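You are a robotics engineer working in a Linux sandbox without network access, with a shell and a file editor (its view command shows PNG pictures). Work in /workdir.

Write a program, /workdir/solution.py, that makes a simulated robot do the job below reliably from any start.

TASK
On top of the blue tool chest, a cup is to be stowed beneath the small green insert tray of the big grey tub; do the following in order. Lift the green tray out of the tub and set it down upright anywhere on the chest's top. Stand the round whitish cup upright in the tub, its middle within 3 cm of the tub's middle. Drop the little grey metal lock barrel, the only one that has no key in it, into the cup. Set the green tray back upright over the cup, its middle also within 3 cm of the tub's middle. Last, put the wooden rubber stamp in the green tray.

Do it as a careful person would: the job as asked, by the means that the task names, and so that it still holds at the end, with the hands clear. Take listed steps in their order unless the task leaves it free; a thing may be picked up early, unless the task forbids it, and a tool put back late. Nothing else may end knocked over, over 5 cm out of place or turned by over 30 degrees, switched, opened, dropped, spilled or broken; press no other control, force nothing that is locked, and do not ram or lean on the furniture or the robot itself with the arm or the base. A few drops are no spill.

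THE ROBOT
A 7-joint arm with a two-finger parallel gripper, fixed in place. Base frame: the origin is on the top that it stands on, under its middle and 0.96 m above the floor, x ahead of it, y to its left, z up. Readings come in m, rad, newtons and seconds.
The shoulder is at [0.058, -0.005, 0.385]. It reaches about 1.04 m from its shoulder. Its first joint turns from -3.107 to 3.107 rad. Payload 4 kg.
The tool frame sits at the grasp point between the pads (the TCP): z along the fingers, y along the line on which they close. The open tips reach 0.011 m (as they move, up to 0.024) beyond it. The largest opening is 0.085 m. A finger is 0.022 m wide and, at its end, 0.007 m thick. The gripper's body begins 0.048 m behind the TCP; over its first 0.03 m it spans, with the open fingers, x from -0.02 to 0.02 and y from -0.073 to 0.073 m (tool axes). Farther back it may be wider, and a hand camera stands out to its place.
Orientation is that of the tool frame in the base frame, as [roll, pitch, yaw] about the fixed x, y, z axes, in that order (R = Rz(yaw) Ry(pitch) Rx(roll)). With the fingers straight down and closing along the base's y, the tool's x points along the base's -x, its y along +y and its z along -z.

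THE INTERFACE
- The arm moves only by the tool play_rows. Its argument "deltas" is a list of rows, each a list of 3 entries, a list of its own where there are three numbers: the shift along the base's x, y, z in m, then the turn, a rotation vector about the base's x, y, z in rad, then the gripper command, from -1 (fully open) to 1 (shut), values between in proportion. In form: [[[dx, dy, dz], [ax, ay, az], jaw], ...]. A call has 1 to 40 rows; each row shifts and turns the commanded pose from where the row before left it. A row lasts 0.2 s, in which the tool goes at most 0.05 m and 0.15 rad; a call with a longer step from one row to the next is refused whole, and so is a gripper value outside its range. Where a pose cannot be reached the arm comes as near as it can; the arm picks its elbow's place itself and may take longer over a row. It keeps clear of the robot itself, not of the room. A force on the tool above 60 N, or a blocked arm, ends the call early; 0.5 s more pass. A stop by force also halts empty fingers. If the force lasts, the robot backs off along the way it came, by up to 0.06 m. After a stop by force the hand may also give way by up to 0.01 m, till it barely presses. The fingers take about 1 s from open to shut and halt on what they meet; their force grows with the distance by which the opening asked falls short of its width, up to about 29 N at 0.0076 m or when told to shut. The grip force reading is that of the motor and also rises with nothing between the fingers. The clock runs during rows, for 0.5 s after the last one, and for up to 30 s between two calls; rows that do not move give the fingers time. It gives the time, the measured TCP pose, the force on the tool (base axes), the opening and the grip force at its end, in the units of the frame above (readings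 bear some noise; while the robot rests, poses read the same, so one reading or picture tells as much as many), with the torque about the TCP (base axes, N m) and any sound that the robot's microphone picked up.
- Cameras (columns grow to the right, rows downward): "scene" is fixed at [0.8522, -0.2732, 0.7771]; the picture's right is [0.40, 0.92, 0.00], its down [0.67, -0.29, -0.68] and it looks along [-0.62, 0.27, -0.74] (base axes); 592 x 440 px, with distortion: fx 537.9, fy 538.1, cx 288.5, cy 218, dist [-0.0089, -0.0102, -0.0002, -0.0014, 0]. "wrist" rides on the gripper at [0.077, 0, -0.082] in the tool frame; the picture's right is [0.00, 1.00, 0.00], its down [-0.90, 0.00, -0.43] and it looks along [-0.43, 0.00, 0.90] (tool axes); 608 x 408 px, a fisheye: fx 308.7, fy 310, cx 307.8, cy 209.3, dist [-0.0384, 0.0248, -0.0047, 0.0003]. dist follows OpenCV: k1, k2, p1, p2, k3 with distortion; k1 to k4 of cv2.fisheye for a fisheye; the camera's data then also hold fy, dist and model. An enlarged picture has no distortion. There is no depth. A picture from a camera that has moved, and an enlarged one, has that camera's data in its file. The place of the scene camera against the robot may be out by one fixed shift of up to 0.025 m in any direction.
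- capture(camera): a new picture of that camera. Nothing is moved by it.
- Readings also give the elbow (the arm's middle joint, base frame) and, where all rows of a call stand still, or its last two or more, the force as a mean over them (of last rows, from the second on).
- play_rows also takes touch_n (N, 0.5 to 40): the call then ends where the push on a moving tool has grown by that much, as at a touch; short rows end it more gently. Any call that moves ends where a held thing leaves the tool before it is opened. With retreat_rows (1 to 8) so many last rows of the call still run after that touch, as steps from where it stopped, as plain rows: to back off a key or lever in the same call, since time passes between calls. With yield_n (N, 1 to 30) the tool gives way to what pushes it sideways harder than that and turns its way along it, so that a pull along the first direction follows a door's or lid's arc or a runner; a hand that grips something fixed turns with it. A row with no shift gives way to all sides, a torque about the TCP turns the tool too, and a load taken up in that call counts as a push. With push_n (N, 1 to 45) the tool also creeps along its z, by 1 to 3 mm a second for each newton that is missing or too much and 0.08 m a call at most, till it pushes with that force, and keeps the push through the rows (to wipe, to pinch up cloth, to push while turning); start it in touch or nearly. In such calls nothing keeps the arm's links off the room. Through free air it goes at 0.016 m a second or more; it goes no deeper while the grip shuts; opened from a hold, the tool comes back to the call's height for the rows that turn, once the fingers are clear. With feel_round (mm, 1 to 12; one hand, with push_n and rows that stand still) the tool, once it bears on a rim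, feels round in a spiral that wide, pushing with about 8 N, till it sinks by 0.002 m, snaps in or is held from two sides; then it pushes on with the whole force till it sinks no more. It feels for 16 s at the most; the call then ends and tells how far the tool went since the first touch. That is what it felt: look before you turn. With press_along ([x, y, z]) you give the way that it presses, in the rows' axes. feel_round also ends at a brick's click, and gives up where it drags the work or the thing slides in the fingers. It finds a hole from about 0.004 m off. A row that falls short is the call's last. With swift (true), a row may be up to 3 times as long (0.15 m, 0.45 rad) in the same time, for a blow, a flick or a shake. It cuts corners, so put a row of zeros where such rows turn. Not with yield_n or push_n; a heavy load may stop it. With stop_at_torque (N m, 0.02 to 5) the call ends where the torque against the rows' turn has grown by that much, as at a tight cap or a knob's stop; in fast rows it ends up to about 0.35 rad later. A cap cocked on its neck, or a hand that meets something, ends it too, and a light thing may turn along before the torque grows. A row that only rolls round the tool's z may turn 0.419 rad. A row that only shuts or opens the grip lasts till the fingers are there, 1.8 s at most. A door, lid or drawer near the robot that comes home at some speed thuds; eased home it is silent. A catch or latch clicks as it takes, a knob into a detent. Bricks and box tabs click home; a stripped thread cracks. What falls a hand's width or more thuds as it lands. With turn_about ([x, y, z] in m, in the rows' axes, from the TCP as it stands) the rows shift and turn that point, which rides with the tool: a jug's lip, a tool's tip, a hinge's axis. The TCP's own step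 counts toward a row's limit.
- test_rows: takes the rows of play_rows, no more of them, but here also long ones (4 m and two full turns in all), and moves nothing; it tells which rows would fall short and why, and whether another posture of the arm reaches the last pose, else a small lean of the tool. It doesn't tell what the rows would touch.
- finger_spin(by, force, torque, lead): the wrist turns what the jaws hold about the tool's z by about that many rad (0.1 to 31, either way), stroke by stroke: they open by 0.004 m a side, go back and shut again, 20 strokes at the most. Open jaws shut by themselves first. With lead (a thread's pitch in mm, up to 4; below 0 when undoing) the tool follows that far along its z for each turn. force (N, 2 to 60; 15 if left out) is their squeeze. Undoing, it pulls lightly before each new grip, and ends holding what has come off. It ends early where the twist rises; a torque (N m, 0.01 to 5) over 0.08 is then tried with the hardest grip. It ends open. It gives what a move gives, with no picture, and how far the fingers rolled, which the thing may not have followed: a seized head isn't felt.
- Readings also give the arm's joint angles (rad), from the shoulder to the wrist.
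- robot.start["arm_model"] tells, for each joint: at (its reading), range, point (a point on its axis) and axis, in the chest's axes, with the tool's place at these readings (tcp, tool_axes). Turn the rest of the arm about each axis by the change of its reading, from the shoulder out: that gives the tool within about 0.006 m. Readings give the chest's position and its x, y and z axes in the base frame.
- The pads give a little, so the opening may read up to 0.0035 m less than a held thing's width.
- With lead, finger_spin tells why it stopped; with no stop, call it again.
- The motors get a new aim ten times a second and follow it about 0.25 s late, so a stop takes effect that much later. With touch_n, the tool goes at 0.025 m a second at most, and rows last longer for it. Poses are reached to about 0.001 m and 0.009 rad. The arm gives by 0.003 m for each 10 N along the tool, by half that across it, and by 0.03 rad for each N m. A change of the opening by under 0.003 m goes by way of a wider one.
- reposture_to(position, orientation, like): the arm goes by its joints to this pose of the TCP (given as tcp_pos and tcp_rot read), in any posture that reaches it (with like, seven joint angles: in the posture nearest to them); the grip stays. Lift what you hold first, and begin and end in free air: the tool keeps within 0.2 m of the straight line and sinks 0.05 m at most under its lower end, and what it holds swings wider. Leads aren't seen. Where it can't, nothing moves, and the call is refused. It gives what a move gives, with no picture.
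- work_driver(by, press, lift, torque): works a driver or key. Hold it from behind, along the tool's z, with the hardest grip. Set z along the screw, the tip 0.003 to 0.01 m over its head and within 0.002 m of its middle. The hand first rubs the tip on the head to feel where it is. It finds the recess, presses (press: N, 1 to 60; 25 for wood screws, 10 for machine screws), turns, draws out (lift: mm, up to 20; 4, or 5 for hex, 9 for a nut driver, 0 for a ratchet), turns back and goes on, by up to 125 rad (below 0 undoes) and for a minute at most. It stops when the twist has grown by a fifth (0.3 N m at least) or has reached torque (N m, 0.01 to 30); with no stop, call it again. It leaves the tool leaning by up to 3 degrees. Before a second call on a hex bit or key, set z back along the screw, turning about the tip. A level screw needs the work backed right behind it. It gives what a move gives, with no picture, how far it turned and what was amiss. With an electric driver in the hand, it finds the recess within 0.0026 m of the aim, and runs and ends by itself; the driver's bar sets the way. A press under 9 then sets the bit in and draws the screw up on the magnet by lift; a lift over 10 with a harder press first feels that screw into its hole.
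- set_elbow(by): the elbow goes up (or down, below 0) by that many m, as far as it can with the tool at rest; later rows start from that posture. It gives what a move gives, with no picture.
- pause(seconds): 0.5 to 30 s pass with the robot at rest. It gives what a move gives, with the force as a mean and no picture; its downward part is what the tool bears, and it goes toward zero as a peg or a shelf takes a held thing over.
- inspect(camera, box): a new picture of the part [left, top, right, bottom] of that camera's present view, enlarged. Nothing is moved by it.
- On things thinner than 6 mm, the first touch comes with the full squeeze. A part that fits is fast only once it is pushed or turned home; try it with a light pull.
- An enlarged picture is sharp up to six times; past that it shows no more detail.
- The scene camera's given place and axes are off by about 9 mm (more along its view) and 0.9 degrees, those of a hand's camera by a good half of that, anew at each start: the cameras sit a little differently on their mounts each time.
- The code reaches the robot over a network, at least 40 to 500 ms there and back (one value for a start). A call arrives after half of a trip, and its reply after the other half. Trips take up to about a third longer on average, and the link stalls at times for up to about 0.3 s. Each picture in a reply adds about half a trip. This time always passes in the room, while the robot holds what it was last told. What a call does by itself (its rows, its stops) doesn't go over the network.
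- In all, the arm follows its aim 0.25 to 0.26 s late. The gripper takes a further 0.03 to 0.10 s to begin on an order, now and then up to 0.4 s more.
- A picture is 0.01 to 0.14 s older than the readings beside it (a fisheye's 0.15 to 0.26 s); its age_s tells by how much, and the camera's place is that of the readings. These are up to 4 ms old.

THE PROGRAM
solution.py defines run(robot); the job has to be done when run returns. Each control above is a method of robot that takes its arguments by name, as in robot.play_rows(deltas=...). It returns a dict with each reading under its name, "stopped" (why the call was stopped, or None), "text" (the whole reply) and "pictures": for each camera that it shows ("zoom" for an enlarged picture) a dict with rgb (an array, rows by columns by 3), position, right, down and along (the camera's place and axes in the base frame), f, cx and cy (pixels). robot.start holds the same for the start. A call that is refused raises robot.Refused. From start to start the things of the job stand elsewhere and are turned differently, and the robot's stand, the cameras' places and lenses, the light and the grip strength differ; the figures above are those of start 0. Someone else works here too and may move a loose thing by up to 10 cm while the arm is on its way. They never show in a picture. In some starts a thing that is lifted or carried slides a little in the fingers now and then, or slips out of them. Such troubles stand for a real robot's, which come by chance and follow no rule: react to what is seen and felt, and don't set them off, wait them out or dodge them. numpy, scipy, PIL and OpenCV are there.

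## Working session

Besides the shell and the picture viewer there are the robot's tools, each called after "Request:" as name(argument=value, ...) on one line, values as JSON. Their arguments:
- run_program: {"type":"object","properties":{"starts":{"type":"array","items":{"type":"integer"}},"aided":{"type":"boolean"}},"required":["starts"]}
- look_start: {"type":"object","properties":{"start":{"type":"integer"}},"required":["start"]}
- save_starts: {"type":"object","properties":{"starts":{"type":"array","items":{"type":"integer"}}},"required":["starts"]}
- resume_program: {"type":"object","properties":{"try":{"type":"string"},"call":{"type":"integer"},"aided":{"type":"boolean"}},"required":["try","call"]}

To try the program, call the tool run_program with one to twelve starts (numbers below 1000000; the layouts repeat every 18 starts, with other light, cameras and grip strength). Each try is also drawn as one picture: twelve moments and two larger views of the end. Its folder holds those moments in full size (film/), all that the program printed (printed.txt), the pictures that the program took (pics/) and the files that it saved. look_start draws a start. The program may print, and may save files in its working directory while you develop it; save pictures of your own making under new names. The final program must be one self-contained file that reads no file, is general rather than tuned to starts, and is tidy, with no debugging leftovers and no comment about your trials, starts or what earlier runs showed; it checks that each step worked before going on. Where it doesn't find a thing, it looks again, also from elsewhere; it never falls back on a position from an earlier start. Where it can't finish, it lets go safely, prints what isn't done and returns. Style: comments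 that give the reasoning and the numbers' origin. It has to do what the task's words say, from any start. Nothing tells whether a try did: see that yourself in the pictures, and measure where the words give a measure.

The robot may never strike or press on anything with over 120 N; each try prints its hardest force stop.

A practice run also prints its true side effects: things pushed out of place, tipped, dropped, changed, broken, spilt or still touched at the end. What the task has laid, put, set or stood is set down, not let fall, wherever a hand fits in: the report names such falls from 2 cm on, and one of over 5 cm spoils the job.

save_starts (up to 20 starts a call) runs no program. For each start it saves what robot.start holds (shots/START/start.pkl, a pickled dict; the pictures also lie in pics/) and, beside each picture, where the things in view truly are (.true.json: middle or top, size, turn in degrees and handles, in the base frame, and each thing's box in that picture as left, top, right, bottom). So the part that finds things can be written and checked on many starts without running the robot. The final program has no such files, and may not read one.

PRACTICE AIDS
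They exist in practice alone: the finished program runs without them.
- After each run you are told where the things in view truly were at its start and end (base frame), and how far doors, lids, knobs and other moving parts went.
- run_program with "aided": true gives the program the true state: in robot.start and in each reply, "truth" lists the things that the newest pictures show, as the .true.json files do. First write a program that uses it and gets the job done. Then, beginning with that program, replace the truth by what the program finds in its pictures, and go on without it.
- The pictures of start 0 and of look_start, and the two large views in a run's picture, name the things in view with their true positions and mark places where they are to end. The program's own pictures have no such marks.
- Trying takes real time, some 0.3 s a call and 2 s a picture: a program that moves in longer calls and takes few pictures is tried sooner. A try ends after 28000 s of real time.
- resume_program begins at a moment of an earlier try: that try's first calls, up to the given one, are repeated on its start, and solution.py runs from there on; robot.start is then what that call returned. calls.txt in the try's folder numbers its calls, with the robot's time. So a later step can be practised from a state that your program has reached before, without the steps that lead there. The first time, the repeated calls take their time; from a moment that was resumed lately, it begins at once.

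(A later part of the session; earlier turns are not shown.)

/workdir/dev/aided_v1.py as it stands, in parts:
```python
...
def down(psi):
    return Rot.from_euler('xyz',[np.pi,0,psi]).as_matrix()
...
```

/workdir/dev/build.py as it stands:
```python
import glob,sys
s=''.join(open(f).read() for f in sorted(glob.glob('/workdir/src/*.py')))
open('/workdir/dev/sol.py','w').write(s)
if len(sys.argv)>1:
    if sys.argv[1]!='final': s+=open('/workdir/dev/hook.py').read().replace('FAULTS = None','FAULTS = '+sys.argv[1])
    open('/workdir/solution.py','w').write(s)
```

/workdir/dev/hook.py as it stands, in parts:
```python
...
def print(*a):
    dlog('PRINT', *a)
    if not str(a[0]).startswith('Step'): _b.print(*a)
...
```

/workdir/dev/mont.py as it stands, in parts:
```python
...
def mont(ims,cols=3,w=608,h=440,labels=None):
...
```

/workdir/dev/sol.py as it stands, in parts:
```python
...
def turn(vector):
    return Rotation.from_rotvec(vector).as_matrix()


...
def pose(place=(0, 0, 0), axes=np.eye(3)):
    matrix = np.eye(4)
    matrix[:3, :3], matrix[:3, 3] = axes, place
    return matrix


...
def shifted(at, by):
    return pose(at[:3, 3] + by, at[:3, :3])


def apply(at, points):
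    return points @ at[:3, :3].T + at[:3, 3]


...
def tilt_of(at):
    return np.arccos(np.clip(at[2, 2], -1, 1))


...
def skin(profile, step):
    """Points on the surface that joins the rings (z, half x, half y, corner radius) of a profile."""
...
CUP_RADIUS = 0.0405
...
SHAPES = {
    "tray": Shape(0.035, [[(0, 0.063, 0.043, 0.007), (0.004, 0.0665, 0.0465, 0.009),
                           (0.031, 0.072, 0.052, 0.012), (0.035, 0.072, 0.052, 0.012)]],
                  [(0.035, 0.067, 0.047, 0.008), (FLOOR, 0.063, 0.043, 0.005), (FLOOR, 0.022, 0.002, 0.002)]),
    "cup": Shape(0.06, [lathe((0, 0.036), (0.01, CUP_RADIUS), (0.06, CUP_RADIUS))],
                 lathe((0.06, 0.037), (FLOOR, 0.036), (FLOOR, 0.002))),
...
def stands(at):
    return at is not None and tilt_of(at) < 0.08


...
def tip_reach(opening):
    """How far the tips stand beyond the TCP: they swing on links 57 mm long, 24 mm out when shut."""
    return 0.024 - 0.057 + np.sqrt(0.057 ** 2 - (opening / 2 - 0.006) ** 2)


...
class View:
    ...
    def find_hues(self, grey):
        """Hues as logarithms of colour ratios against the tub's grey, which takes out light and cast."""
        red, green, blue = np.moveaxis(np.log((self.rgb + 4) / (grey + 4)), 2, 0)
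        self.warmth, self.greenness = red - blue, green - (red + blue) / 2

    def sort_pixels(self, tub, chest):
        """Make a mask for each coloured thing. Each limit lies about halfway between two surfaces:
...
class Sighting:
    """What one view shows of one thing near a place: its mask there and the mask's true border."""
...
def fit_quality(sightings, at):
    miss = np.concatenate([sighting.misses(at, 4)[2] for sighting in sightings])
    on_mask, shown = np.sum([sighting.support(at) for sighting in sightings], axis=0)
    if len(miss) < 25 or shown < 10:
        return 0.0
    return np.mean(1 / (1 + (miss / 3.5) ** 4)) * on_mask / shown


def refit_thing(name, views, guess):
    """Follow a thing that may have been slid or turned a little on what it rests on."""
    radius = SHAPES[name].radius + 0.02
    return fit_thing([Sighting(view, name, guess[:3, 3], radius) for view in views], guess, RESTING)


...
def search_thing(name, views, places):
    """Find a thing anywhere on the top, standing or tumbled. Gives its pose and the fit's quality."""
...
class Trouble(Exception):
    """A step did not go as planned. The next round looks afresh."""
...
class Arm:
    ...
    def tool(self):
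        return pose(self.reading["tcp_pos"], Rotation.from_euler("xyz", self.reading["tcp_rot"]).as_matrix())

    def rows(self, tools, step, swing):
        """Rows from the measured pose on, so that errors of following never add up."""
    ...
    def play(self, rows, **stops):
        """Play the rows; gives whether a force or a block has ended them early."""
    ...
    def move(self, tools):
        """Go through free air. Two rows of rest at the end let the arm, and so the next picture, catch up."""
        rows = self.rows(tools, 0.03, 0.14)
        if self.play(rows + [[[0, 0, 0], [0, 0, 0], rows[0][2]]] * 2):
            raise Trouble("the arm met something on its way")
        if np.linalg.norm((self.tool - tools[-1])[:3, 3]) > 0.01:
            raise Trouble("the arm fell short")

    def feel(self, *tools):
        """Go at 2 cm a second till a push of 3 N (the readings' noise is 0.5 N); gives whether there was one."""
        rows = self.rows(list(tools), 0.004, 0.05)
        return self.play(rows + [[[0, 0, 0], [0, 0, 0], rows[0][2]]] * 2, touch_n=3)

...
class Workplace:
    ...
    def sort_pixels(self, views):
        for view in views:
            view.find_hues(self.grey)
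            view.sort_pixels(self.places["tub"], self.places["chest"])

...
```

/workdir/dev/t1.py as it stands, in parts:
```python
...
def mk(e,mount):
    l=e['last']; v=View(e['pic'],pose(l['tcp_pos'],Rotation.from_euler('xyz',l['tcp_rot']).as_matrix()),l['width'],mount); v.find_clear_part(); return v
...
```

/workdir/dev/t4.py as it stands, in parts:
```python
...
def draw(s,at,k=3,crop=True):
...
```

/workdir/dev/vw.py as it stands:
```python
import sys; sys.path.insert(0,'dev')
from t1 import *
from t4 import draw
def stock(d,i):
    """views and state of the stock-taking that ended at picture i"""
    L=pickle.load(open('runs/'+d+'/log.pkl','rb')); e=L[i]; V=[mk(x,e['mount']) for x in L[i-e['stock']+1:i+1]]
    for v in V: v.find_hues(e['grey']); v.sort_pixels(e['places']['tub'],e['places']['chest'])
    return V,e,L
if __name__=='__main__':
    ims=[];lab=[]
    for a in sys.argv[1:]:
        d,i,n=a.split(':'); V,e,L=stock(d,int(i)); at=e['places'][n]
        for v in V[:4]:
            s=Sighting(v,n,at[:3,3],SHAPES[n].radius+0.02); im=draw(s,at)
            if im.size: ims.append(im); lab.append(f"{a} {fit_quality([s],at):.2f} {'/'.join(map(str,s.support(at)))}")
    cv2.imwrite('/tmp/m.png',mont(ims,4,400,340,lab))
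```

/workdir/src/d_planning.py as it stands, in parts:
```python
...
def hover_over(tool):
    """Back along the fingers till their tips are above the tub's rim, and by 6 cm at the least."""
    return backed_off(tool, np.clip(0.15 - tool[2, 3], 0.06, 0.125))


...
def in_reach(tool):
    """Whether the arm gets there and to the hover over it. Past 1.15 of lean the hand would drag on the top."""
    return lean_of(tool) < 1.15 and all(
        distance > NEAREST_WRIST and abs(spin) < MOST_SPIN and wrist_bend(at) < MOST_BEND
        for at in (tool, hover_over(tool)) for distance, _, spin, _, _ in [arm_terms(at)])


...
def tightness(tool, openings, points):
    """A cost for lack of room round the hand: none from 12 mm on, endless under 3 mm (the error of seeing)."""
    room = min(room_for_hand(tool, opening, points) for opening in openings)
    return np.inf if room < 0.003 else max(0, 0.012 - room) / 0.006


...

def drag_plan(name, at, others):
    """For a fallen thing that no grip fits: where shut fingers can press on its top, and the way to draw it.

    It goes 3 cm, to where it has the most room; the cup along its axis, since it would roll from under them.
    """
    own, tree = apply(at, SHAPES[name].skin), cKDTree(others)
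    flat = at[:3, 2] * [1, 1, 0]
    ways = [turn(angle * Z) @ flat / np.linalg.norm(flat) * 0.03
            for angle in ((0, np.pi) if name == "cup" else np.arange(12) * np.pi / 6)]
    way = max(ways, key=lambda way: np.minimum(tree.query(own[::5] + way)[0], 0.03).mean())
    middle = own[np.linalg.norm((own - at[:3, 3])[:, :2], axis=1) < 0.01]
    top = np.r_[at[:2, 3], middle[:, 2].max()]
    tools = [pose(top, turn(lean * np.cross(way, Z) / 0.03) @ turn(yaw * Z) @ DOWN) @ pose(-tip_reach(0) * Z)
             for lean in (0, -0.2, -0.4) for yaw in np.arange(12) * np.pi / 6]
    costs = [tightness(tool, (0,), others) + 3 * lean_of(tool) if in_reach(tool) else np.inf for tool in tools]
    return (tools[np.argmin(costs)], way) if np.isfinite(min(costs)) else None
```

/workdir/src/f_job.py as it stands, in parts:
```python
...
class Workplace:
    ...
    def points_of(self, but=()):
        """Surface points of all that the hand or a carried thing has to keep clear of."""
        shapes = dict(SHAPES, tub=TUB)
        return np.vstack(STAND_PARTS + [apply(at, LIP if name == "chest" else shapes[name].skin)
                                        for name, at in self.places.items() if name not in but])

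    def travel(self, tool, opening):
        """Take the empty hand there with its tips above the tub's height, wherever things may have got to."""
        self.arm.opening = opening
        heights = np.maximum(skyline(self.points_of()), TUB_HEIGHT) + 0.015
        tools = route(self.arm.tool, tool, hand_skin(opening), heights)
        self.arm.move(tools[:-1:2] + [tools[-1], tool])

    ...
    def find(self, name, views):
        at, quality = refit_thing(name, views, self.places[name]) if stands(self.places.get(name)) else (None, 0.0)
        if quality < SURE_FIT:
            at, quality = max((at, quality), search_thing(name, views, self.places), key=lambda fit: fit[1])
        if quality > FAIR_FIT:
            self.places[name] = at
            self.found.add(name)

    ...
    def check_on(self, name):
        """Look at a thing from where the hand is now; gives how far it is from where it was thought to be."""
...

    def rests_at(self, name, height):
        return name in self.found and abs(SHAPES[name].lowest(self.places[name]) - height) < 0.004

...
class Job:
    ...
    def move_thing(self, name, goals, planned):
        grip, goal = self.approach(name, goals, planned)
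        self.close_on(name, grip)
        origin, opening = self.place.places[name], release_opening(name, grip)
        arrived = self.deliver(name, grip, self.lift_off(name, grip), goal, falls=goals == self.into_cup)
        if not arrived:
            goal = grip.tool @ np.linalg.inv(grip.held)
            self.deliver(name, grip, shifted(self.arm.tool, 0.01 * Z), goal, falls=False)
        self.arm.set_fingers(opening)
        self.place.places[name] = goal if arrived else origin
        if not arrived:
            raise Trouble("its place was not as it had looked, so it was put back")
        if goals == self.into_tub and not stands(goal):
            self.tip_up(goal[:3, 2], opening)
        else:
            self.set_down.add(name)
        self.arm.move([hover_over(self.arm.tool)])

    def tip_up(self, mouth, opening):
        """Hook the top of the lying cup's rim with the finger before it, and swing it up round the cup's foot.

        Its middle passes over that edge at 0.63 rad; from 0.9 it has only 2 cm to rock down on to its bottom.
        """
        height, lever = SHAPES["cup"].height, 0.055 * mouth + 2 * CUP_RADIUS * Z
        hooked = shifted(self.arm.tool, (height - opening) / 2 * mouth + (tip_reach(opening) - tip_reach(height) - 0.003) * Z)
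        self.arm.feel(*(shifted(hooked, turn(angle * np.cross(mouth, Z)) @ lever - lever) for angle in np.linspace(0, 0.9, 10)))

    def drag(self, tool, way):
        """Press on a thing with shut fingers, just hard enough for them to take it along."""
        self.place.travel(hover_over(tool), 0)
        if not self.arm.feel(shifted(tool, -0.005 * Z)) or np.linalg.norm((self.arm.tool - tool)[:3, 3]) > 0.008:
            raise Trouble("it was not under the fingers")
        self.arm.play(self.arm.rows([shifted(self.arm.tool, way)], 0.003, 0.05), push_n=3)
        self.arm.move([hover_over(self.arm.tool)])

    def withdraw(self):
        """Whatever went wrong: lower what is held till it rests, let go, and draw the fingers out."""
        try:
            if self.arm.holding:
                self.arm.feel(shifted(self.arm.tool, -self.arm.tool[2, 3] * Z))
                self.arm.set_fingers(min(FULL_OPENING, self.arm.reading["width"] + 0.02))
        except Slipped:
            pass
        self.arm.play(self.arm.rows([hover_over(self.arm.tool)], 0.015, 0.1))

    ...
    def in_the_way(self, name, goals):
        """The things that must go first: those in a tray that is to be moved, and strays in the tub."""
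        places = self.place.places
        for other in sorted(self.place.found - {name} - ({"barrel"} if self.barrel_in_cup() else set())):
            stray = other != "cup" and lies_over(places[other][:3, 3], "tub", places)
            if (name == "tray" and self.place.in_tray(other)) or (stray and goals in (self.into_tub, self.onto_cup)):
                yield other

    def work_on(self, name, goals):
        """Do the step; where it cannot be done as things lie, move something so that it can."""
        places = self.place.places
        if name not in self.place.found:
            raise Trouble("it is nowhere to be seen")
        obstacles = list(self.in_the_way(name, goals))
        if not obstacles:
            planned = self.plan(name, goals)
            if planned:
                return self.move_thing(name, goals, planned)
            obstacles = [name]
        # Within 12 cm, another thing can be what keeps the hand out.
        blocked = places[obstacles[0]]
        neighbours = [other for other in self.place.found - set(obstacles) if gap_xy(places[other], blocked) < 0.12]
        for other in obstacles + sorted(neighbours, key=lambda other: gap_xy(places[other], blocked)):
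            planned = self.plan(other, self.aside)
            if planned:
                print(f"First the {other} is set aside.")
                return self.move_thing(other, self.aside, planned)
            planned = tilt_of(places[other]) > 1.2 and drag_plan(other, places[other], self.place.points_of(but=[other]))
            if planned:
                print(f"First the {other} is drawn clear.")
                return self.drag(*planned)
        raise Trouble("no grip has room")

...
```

```bash
cd /workdir && python3 - <<'EOF'
p='src/d_planning.py'; s=open(p).read()
a=s.index('def drag_plan')
s=s[:a]+'''def righting_way(at, others):
    """Tool poses in which shut fingers roll a lying cup up on to its bottom, or None if there is no room.

    They press on its top, right over the edge on which it tips (10 mm from its bottom), and follow that
    spot round the edge. Its middle is over the edge at 0.63 rad; from 0.9 on it only follows the fingers down.
    """
    ahead = -at[:3, 2] * [1, 1, 0] / np.linalg.norm(at[:2, 2])
    edge, pivot = at[:3, 3] + 0.02 * ahead - CUP_RADIUS * Z, np.cross(Z, ahead)
    swept = [apply(pose(edge, turn(angle * pivot)) @ pose(-edge) @ at, SHAPES["cup"].skin[::3]) for angle in (0.8, 1.57)]
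    if cKDTree(others[others[:, 2] > edge[2] + 0.005]).query(np.vstack(swept))[0].min() < 0.002:
        return None
    # It is the fingers' rear edge, 11 mm from their middle, that stays on the cup.
    spots = [edge + turn(angle * pivot) @ (2 * CUP_RADIUS * Z) + 0.009 * ahead + tip_reach(0) * Z
             for angle in np.linspace(0, 0.9, 10)]
    for side in (ahead, -ahead):
        tools = [pose(spot, np.c_[side, np.cross(-Z, side), -Z]) for spot in spots + [spots[-1] + 0.02 * (ahead + Z)]]
        if all(in_reach(tool) and np.isfinite(tightness(tool, (0,), others)) for tool in tools):
            return tools
    return None
'''
open(p,'w').write(s)

p='src/f_job.py'; s=open(p).read()
a=s.index("        if goals == self.into_tub and not stands(goal):"); b=s.index("    def withdraw(self)")
s=s[:a]+'''        self.set_down.add(name)
        self.arm.move([hover_over(self.arm.tool)])

    def right_cup(self, tools):
        self.place.travel(hover_over(tools[0]), 0)
        if self.place.check_on("cup") > 0.006:
            raise Trouble("it has rolled on")
        touched = self.arm.feel(shifted(tools[0], -0.005 * Z))
        sunk = self.arm.tool[2, 3] - tools[0][2, 3]
        if not touched or sunk > 0.008:
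            raise Trouble("it was not under the fingers")
        self.set_down.discard("cup")
        self.arm.play(self.arm.rows([shifted(tool, sunk * Z) for tool in tools[1:-1]], 0.005, 0.05), push_n=2)
        self.arm.move([tools[-1], hover_over(tools[-1])])

'''+s[b:]
s=s.replace('''            planned = tilt_of(places[other]) > 1.2 and drag_plan(other, places[other], self.place.points_of(but=[other]))
            if planned:
                print(f"First the {other} is drawn clear.")
                return self.drag(*planned)
''','')
s=s.replace('''        obstacles = list(self.in_the_way(name, goals))
''','''        if name == "cup" and abs(tilt_of(places[name]) - np.pi / 2) < 0.15:
            tools = righting_way(places[name], self.place.points_of(but=[name]))
            if tools:
                print("First the cup is stood up.")
                return self.right_cup(tools)
        obstacles = list(self.in_the_way(name, goals))
''')
open(p,'w').write(s)
EOF
python3 dev/build.py "dict(done=['tray'])"; python3 - <<'EOF'
import sys; sys.path.insert(0,'/workdir/dev')
from vw import *
for a in '011_start15:33 011_start16:42 011_start17:37 011_start20:38'.split():
    d,i=a.split(':'); V,e,L=stock(d,int(i))
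    class R: start=e['last']
    j=Job(R); j.place.places=dict(e['places']); at=search_thing('cup',V,e['places'])[0]
    w=righting_way(at,j.place.points_of(but=['cup'])); print(a,w and [np.round(t[:3,3],3).tolist() for t in (w[0],w[-2],w[-1])])
EOF
```

```text
011_start15:33 [[0.319, 0.041, 0.109], [0.382, 0.052, 0.078], [0.401, 0.055, 0.098]]
011_start16:42 None
011_start17:37 [[0.485, 0.074, 0.109], [0.485, 0.011, 0.078], [0.485, -0.009, 0.098]]
011_start20:38 None
```

Request:
resume_program(try="011_start15", call=34, aided=true)

```text
start 15: the program ran to its end; ended at 419 s after 120 calls; force stops 0; side effects: none; picture: runs/013_start15/film.png
truly, at the start (base frame, m): parts tray middle [0.395, 0.01, 0.022], turned 180.0 degrees; tool chest top top [0.23, -0.09, 0.0], turned 180.0 degrees; spare pot middle [0.493, -0.173, 0.03], turned 126.0 degrees; key tote top [0.395, 0.01, 0.004], turned -90.0 degrees; torn-seal barrel middle [0.267, -0.271, 0.006], turned 177.0 degrees; rubber stamp middle [0.527, -0.277, 0.039], turned 109.0 degrees
truly, at the end (base frame, m): parts tray middle [0.394, 0.003, 0.081], turned -180.0 degrees; tool chest top top [0.23, -0.09, 0.0], turned 180.0 degrees; spare pot middle [0.395, 0.008, 0.034], turned -133.0 degrees; rubber stamp middle [0.395, 0.002, 0.107], turned 149.0 degrees; key tote middle [0.395, 0.01, 0.05], turned -90.0 degrees
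truly, parts that move: top tool chest drawer slides from 0 (shut) to 375 (open) mm: 0 at the start, 0 to 0 on the way, 0 at the end; second tool chest drawer slides from 0 (shut) to 375 (open) mm: 0 at the start, 0 to 0 on the way, 0 at the end
First the cup is stood up.
The cup: it has rolled on.
First the cup is stood up.
The cup: it has rolled on.
First the cup is stood up.
The cup: it has rolled on.
First the cup is stood up.
Done: the cup with the barrel is under the tray, and the stamp is in the tray.
```

```bash
cd /workdir && grep -E "^      cup|CHECK cup|PRINT|refit_thing cup" runs/013_start15/log.txt | cut -c1-150 | head -34; awk '/stood up/{n++} n==4' runs/013_start15/log.txt | head -10 | cut -c1-200
```

```text
      cup [0.291, 0.037, 0.044] yaw -81 tilt 90  ERR [-1, -1, 0] true tilt 90
      cup [0.29, 0.037, 0.044] yaw -80 tilt 90  ERR [-2, -1, 0] true tilt 90
PRINT Step: stand the cup in the tub.
PRINT First the cup is stood up.
    refit_thing cup q 0.86
CHECK cup moved 7.6 [0.288, 0.035, 0.044] yaw -74 tilt 90  ERR [-4, -3, 0] true tilt 90
PRINT The cup: it has rolled on.
      cup [0.29, 0.036, 0.044] yaw -73 tilt 90  ERR [-2, -2, 0] true tilt 90
      cup [0.29, 0.037, 0.044] yaw -80 tilt 90  ERR [-2, -1, 0] true tilt 90
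PRINT Step: stand the cup in the tub.
PRINT First the cup is stood up.
    refit_thing cup q 0.88
CHECK cup moved 7.3 [0.288, 0.035, 0.044] yaw -74 tilt 90  ERR [-4, -3, 0] true tilt 90
PRINT The cup: it has rolled on.
      cup [0.291, 0.036, 0.044] yaw -81 tilt 90  ERR [-1, -2, 0] true tilt 90
      cup [0.29, 0.037, 0.044] yaw -80 tilt 90  ERR [-2, -1, 0] true tilt 90
PRINT Step: stand the cup in the tub.
PRINT First the cup is stood up.
    refit_thing cup q 0.89
CHECK cup moved 9.0 [0.288, 0.035, 0.044] yaw -73 tilt 90  ERR [-4, -3, 0] true tilt 90
PRINT The cup: it has rolled on.
      cup [0.291, 0.036, 0.044] yaw -80 tilt 90  ERR [-1, -2, 0] true tilt 90
      cup [0.29, 0.036, 0.044] yaw -80 tilt 90  ERR [-2, -2, 0] true tilt 90
PRINT Step: stand the cup in the tub.
PRINT First the cup is stood up.
    refit_thing cup q 0.86
CHECK cup moved 5.7 [0.288, 0.035, 0.044] yaw -76 tilt 90  ERR [-4, -3, 0] true tilt 90
    refit_thing cup q 0.92
      cup [0.308, 0.038, 0.034] yaw 9 tilt 0  ERR [-1, -2, 0] true tilt 0
PRINT Step: stand the cup in the tub.
    refit_thing cup q 0.92
CHECK cup moved 1.7 [0.309, 0.039, 0.034] yaw 10 tilt 0  ERR [0, -1, 0] true tilt 0
    refit_thing cup q 0.95
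CHECK cup moved 1.3 [0.31, 0.039, 0.034] yaw 9 tilt 0  ERR [1, -1, 0] true tilt 0
PRINT First the cup is stood up.
  [46] t234.4 rows 18 tcp [0.3195, 0.0409, 0.1688] [-3.14, 0.002, 0.178] w 0.0 F [0.3, -0.4, -1.1]  
  [47] picture 21
    refit_thing cup q 0.86
CHECK cup moved 5.7 [0.288, 0.035, 0.044] yaw -76 tilt 90  ERR [-4, -3, 0] true tilt 90
  [48] t238.8 rows 19 T tcp [0.319, 0.0408, 0.1079] [-3.138, -0.005, 0.178] w 0.0 F [-0.7, 0.5, 0.6] stopped in row 18: the force on the tool changed by as much as was asked; the commanded pose now li
  [49] t242.9 rows 18 tcp [0.3809, 0.0529, 0.073] [-3.14, 0.002, 0.178] w 0.0 F [0.3, 0.5, -0.7]  
  [50] t244.7 rows 6 tcp [0.4007, 0.0554, 0.1583] [-3.14, 0.0, 0.169] w 0.0 F [-0.5, -0.2, 0.6]  
  [51] t250.2 rows 18 tcp [0.3957, -0.0184, 0.281] [-3.142, 0.004, 1.574] w 0.0853 F [0.2, -0.1, -0.7]  
  [52] picture 22
```

```bash
cd /workdir && python3 - <<'EOF'
p='src/f_job.py'; s=open(p).read()
old=s[s.index("        self.places[name] = at\n        return cKDTree(apply(before"):s.index("    def rests_at(self")]
new='''        moved = cKDTree(apply(before, SHAPES[name].corners)).query(apply(at, SHAPES[name].corners))[0].max()
        # One close view of a fallen thing can be out by a centimetre, and is no better than the several before.
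        if name != "barrel" and not stands(before) and moved < 0.012:
            return 0.0
        self.places[name] = at
        return moved

'''
s=s.replace(old,new)
open(p,'w').write(s)
EOF
python3 dev/build.py "dict(done=['tray'])"; grep -A2 "INJECT slip cup" runs/011_start16/log.txt | cut -c1-50
```

```text
INJECT slip cup [0.4764, -0.0916, 0.1896]
PRINT The cup: it slipped from the fingers.
  [34] t102.4 rows 4 tcp [0.4763, -0.0902, 0.2501]
```

Request:
resume_program(try="011_start17", call=47, aided=true)

```text
start 17: the program ran to its end; ended at 377 s after 79 calls; force stops 0; side effects: spare pot tipped; picture: runs/014_start17/film.png
truly, at the start (base frame, m): parts tray middle [0.395, 0.06, 0.022], turned 180.0 degrees; tool chest top top [0.23, -0.04, 0.0], turned 180.0 degrees; spare pot middle [0.521, -0.116, 0.03], turned -1.0 degrees; key tote top [0.395, 0.06, 0.004], turned -90.0 degrees; torn-seal barrel middle [0.267, -0.221, 0.006], turned 177.0 degrees; rubber stamp middle [0.456, -0.231, 0.039], turned -31.0 degrees
truly, at the end (base frame, m): parts tray middle [0.311, -0.129, 0.018], turned 0.0 degrees; tool chest top top [0.23, -0.04, 0.0], turned 180.0 degrees; spare pot middle [0.484, 0.101, 0.045], turned -1.0 degrees; key tote top [0.395, 0.059, 0.004], turned -90.0 degrees; torn-seal barrel middle [0.267, -0.221, 0.006], turned 177.0 degrees; rubber stamp middle [0.456, -0.231, 0.039], turned -31.0 degrees; key tote middle [0.395, 0.059, 0.05], turned -90.0 degrees
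truly, parts that move: top tool chest drawer slides from 0 (shut) to 375 (open) mm: 0 at the start, 0 to 0 on the way, 0 at the end; second tool chest drawer slides from 0 (shut) to 375 (open) mm: 0 at the start, 0 to 0 on the way, 0 at the end; third tool chest drawer slides from 0 (shut) to 375 (open) mm: 0 at the start, 0 to 0 on the way, 0 at the end; fourth tool chest drawer slides from 0 (shut) to 375 (open) mm: 0 at the start, 0 to 0 on the way, 0 at the end; grease pump slides from 0 (shut) to 22 (open) mm: -0 at the start, -0 to -0 on the way, -0 at the end
First the cup is stood up.
The cup: it has rolled on.
First the cup is stood up.
The cup: it has rolled on.
First the cup is stood up.
The cup: it has rolled on.
First the cup is stood up.
The cup: it has rolled on.
First the cup is stood up.
The cup: it has rolled on.
First the cup is stood up.
The cup: it has rolled on.
Stopped: six attempts to stand the cup in the tub have failed. Not done: stand the cup in the tub; drop the barrel into the cup; set the tray over the cup; put the stamp in the tray.
```

Request:
resume_program(try="011_start20", call=47, aided=true)

```text
start 20: the program ran to its end; ended at 433 s after 119 calls; force stops 0; side effects: none; picture: runs/015_start20/film.png
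truly, at the start (base frame, m): parts tray middle [0.395, 0.06, 0.022], turned 180.0 degrees; tool chest top top [0.23, -0.04, 0.0], turned 180.0 degrees; spare pot middle [0.48, -0.11, 0.03], turned 180.0 degrees; key tote top [0.395, 0.06, 0.004], turned -90.0 degrees; torn-seal barrel middle [0.267, -0.221, 0.006], turned 177.0 degrees; rubber stamp middle [0.522, -0.207, 0.039], turned -106.0 degrees; key tote middle [0.395, 0.06, 0.05], turned -90.0 degrees
truly, at the end (base frame, m): parts tray middle [0.392, 0.06, 0.082], turned 0.0 degrees; tool chest top top [0.23, -0.04, 0.0], turned 180.0 degrees; spare pot middle [0.393, 0.058, 0.034], turned 172.0 degrees; rubber stamp middle [0.392, 0.056, 0.107], turned -59.0 degrees; key tote middle [0.395, 0.06, 0.05], turned -90.0 degrees
truly, parts that move: top tool chest drawer slides from 0 (shut) to 375 (open) mm: 0 at the start, 0 to 0 on the way, 0 at the end; second tool chest drawer slides from 0 (shut) to 375 (open) mm: 0 at the start, 0 to 0 on the way, 0 at the end; third tool chest drawer slides from 0 (shut) to 375 (open) mm: 0 at the start, 0 to 0 on the way, 0 at the end; grease pump slides from 0 (shut) to 22 (open) mm: -0 at the start, -0 to -0 on the way, -0 at the end; fourth tool chest drawer slides from 0 (shut) to 375 (open) mm: 0 at the start, 0 to 0 on the way, 0 at the end
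First the cup is stood up.
Done: the cup with the barrel is under the tray, and the stamp is in the tray.
```

Request:
resume_program(try="011_start18", call=46, aided=true)

```text
start 18: the program ran to its end; ended at 338 s after 75 calls; force stops 0; side effects: none; picture: runs/016_start18/film.png
truly, at the start (base frame, m): parts tray middle [0.395, 0.06, 0.022], turned 180.0 degrees; tool chest top top [0.23, -0.04, 0.0], turned 180.0 degrees; spare pot middle [0.48, -0.11, 0.03], turned 180.0 degrees; key tote top [0.395, 0.06, 0.004], turned -90.0 degrees; torn-seal barrel middle [0.267, -0.221, 0.006], turned 177.0 degrees; rubber stamp middle [0.527, -0.197, 0.039], turned -163.0 degrees; key tote middle [0.395, 0.06, 0.05], turned -90.0 degrees
truly, at the end (base frame, m): parts tray middle [0.393, 0.061, 0.082], turned 0.0 degrees; tool chest top top [0.23, -0.04, 0.0], turned 180.0 degrees; spare pot middle [0.394, 0.059, 0.034], turned -103.0 degrees; rubber stamp middle [0.392, 0.062, 0.107], turned -120.0 degrees; key tote middle [0.395, 0.058, 0.05], turned -90.0 degrees; top tool chest drawer middle [0.23, 0.059, -0.088], slid to 0.0 (shut 0.0, open 0.375)
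truly, parts that move: top tool chest drawer slides from 0 (shut) to 375 (open) mm: 0 at the start, 0 to 0 on the way, 0 at the end; second tool chest drawer slides from 0 (shut) to 375 (open) mm: 0 at the start, 0 to 0 on the way, 0 at the end; third tool chest drawer slides from 0 (shut) to 375 (open) mm: 0 at the start, 0 to 0 on the way, 0 at the end; grease pump slides from 0 (shut) to 22 (open) mm: -0 at the start, -0 to -0 on the way, -0 at the end; fourth tool chest drawer slides from 0 (shut) to 375 (open) mm: 0 at the start, 0 to 0 on the way, 0 at the end
Done: the cup with the barrel is under the tray, and the stamp is in the tray.
```

```bash
cd /workdir && grep -E "^      cup|CHECK cup|refit_thing cup" runs/014_start17/log.txt | cut -c1-150 | head -6; grep -B2 "CHECK cup" runs/014_start17/log.txt | grep picture | head -1; cat > dev/chk.py <<'EOF'
import sys; sys.path.insert(0,'dev')
from vw import *
ims=[];lab=[]
for a in sys.argv[1:]:
    d,i,n=a.split(':'); i=int(i); L=pickle.load(open('runs/'+d+'/log.pkl','rb')); e=[x for x in L[:i] if 'stock' in x][-1]
    v=mk(L[i],e['mount']); v.find_hues(e['grey']); v.sort_pixels(e['places']['tub'],e['places']['chest']); b=e['places'][n]
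    at,q=refit_thing(n,[v],b); s=Sighting(v,n,b[:3,3],SHAPES[n].radius+0.02)
    ims+=[draw(s,b,crop=False),draw(s,at,crop=False)]; lab+=[a+' before %.2f'%fit_quality([s],b),'after %.2f'%q]
cv2.imwrite('/tmp/m.png',mont(ims,2,760,510,lab))
EOF
python3 dev/chk.py 014_start17:6:cup 013_start15:6:cup
```

```text
      cup [0.485, 0.103, 0.044] yaw 179 tilt 90  ERR [1, 2, -1] true tilt 90
      cup [0.484, 0.103, 0.044] yaw 180 tilt 90  ERR [0, 2, -1] true tilt 90
    refit_thing cup q 0.83
CHECK cup moved 16.6 [0.485, 0.118, 0.044] yaw 178 tilt 90  ERR [1, 17, -1] true tilt 90
      cup [0.486, 0.103, 0.044] yaw -179 tilt 90  ERR [2, 2, -1] true tilt 90
      cup [0.485, 0.103, 0.044] yaw -180 tilt 90  ERR [1, 2, -1] true tilt 90
  [14] picture 6
```

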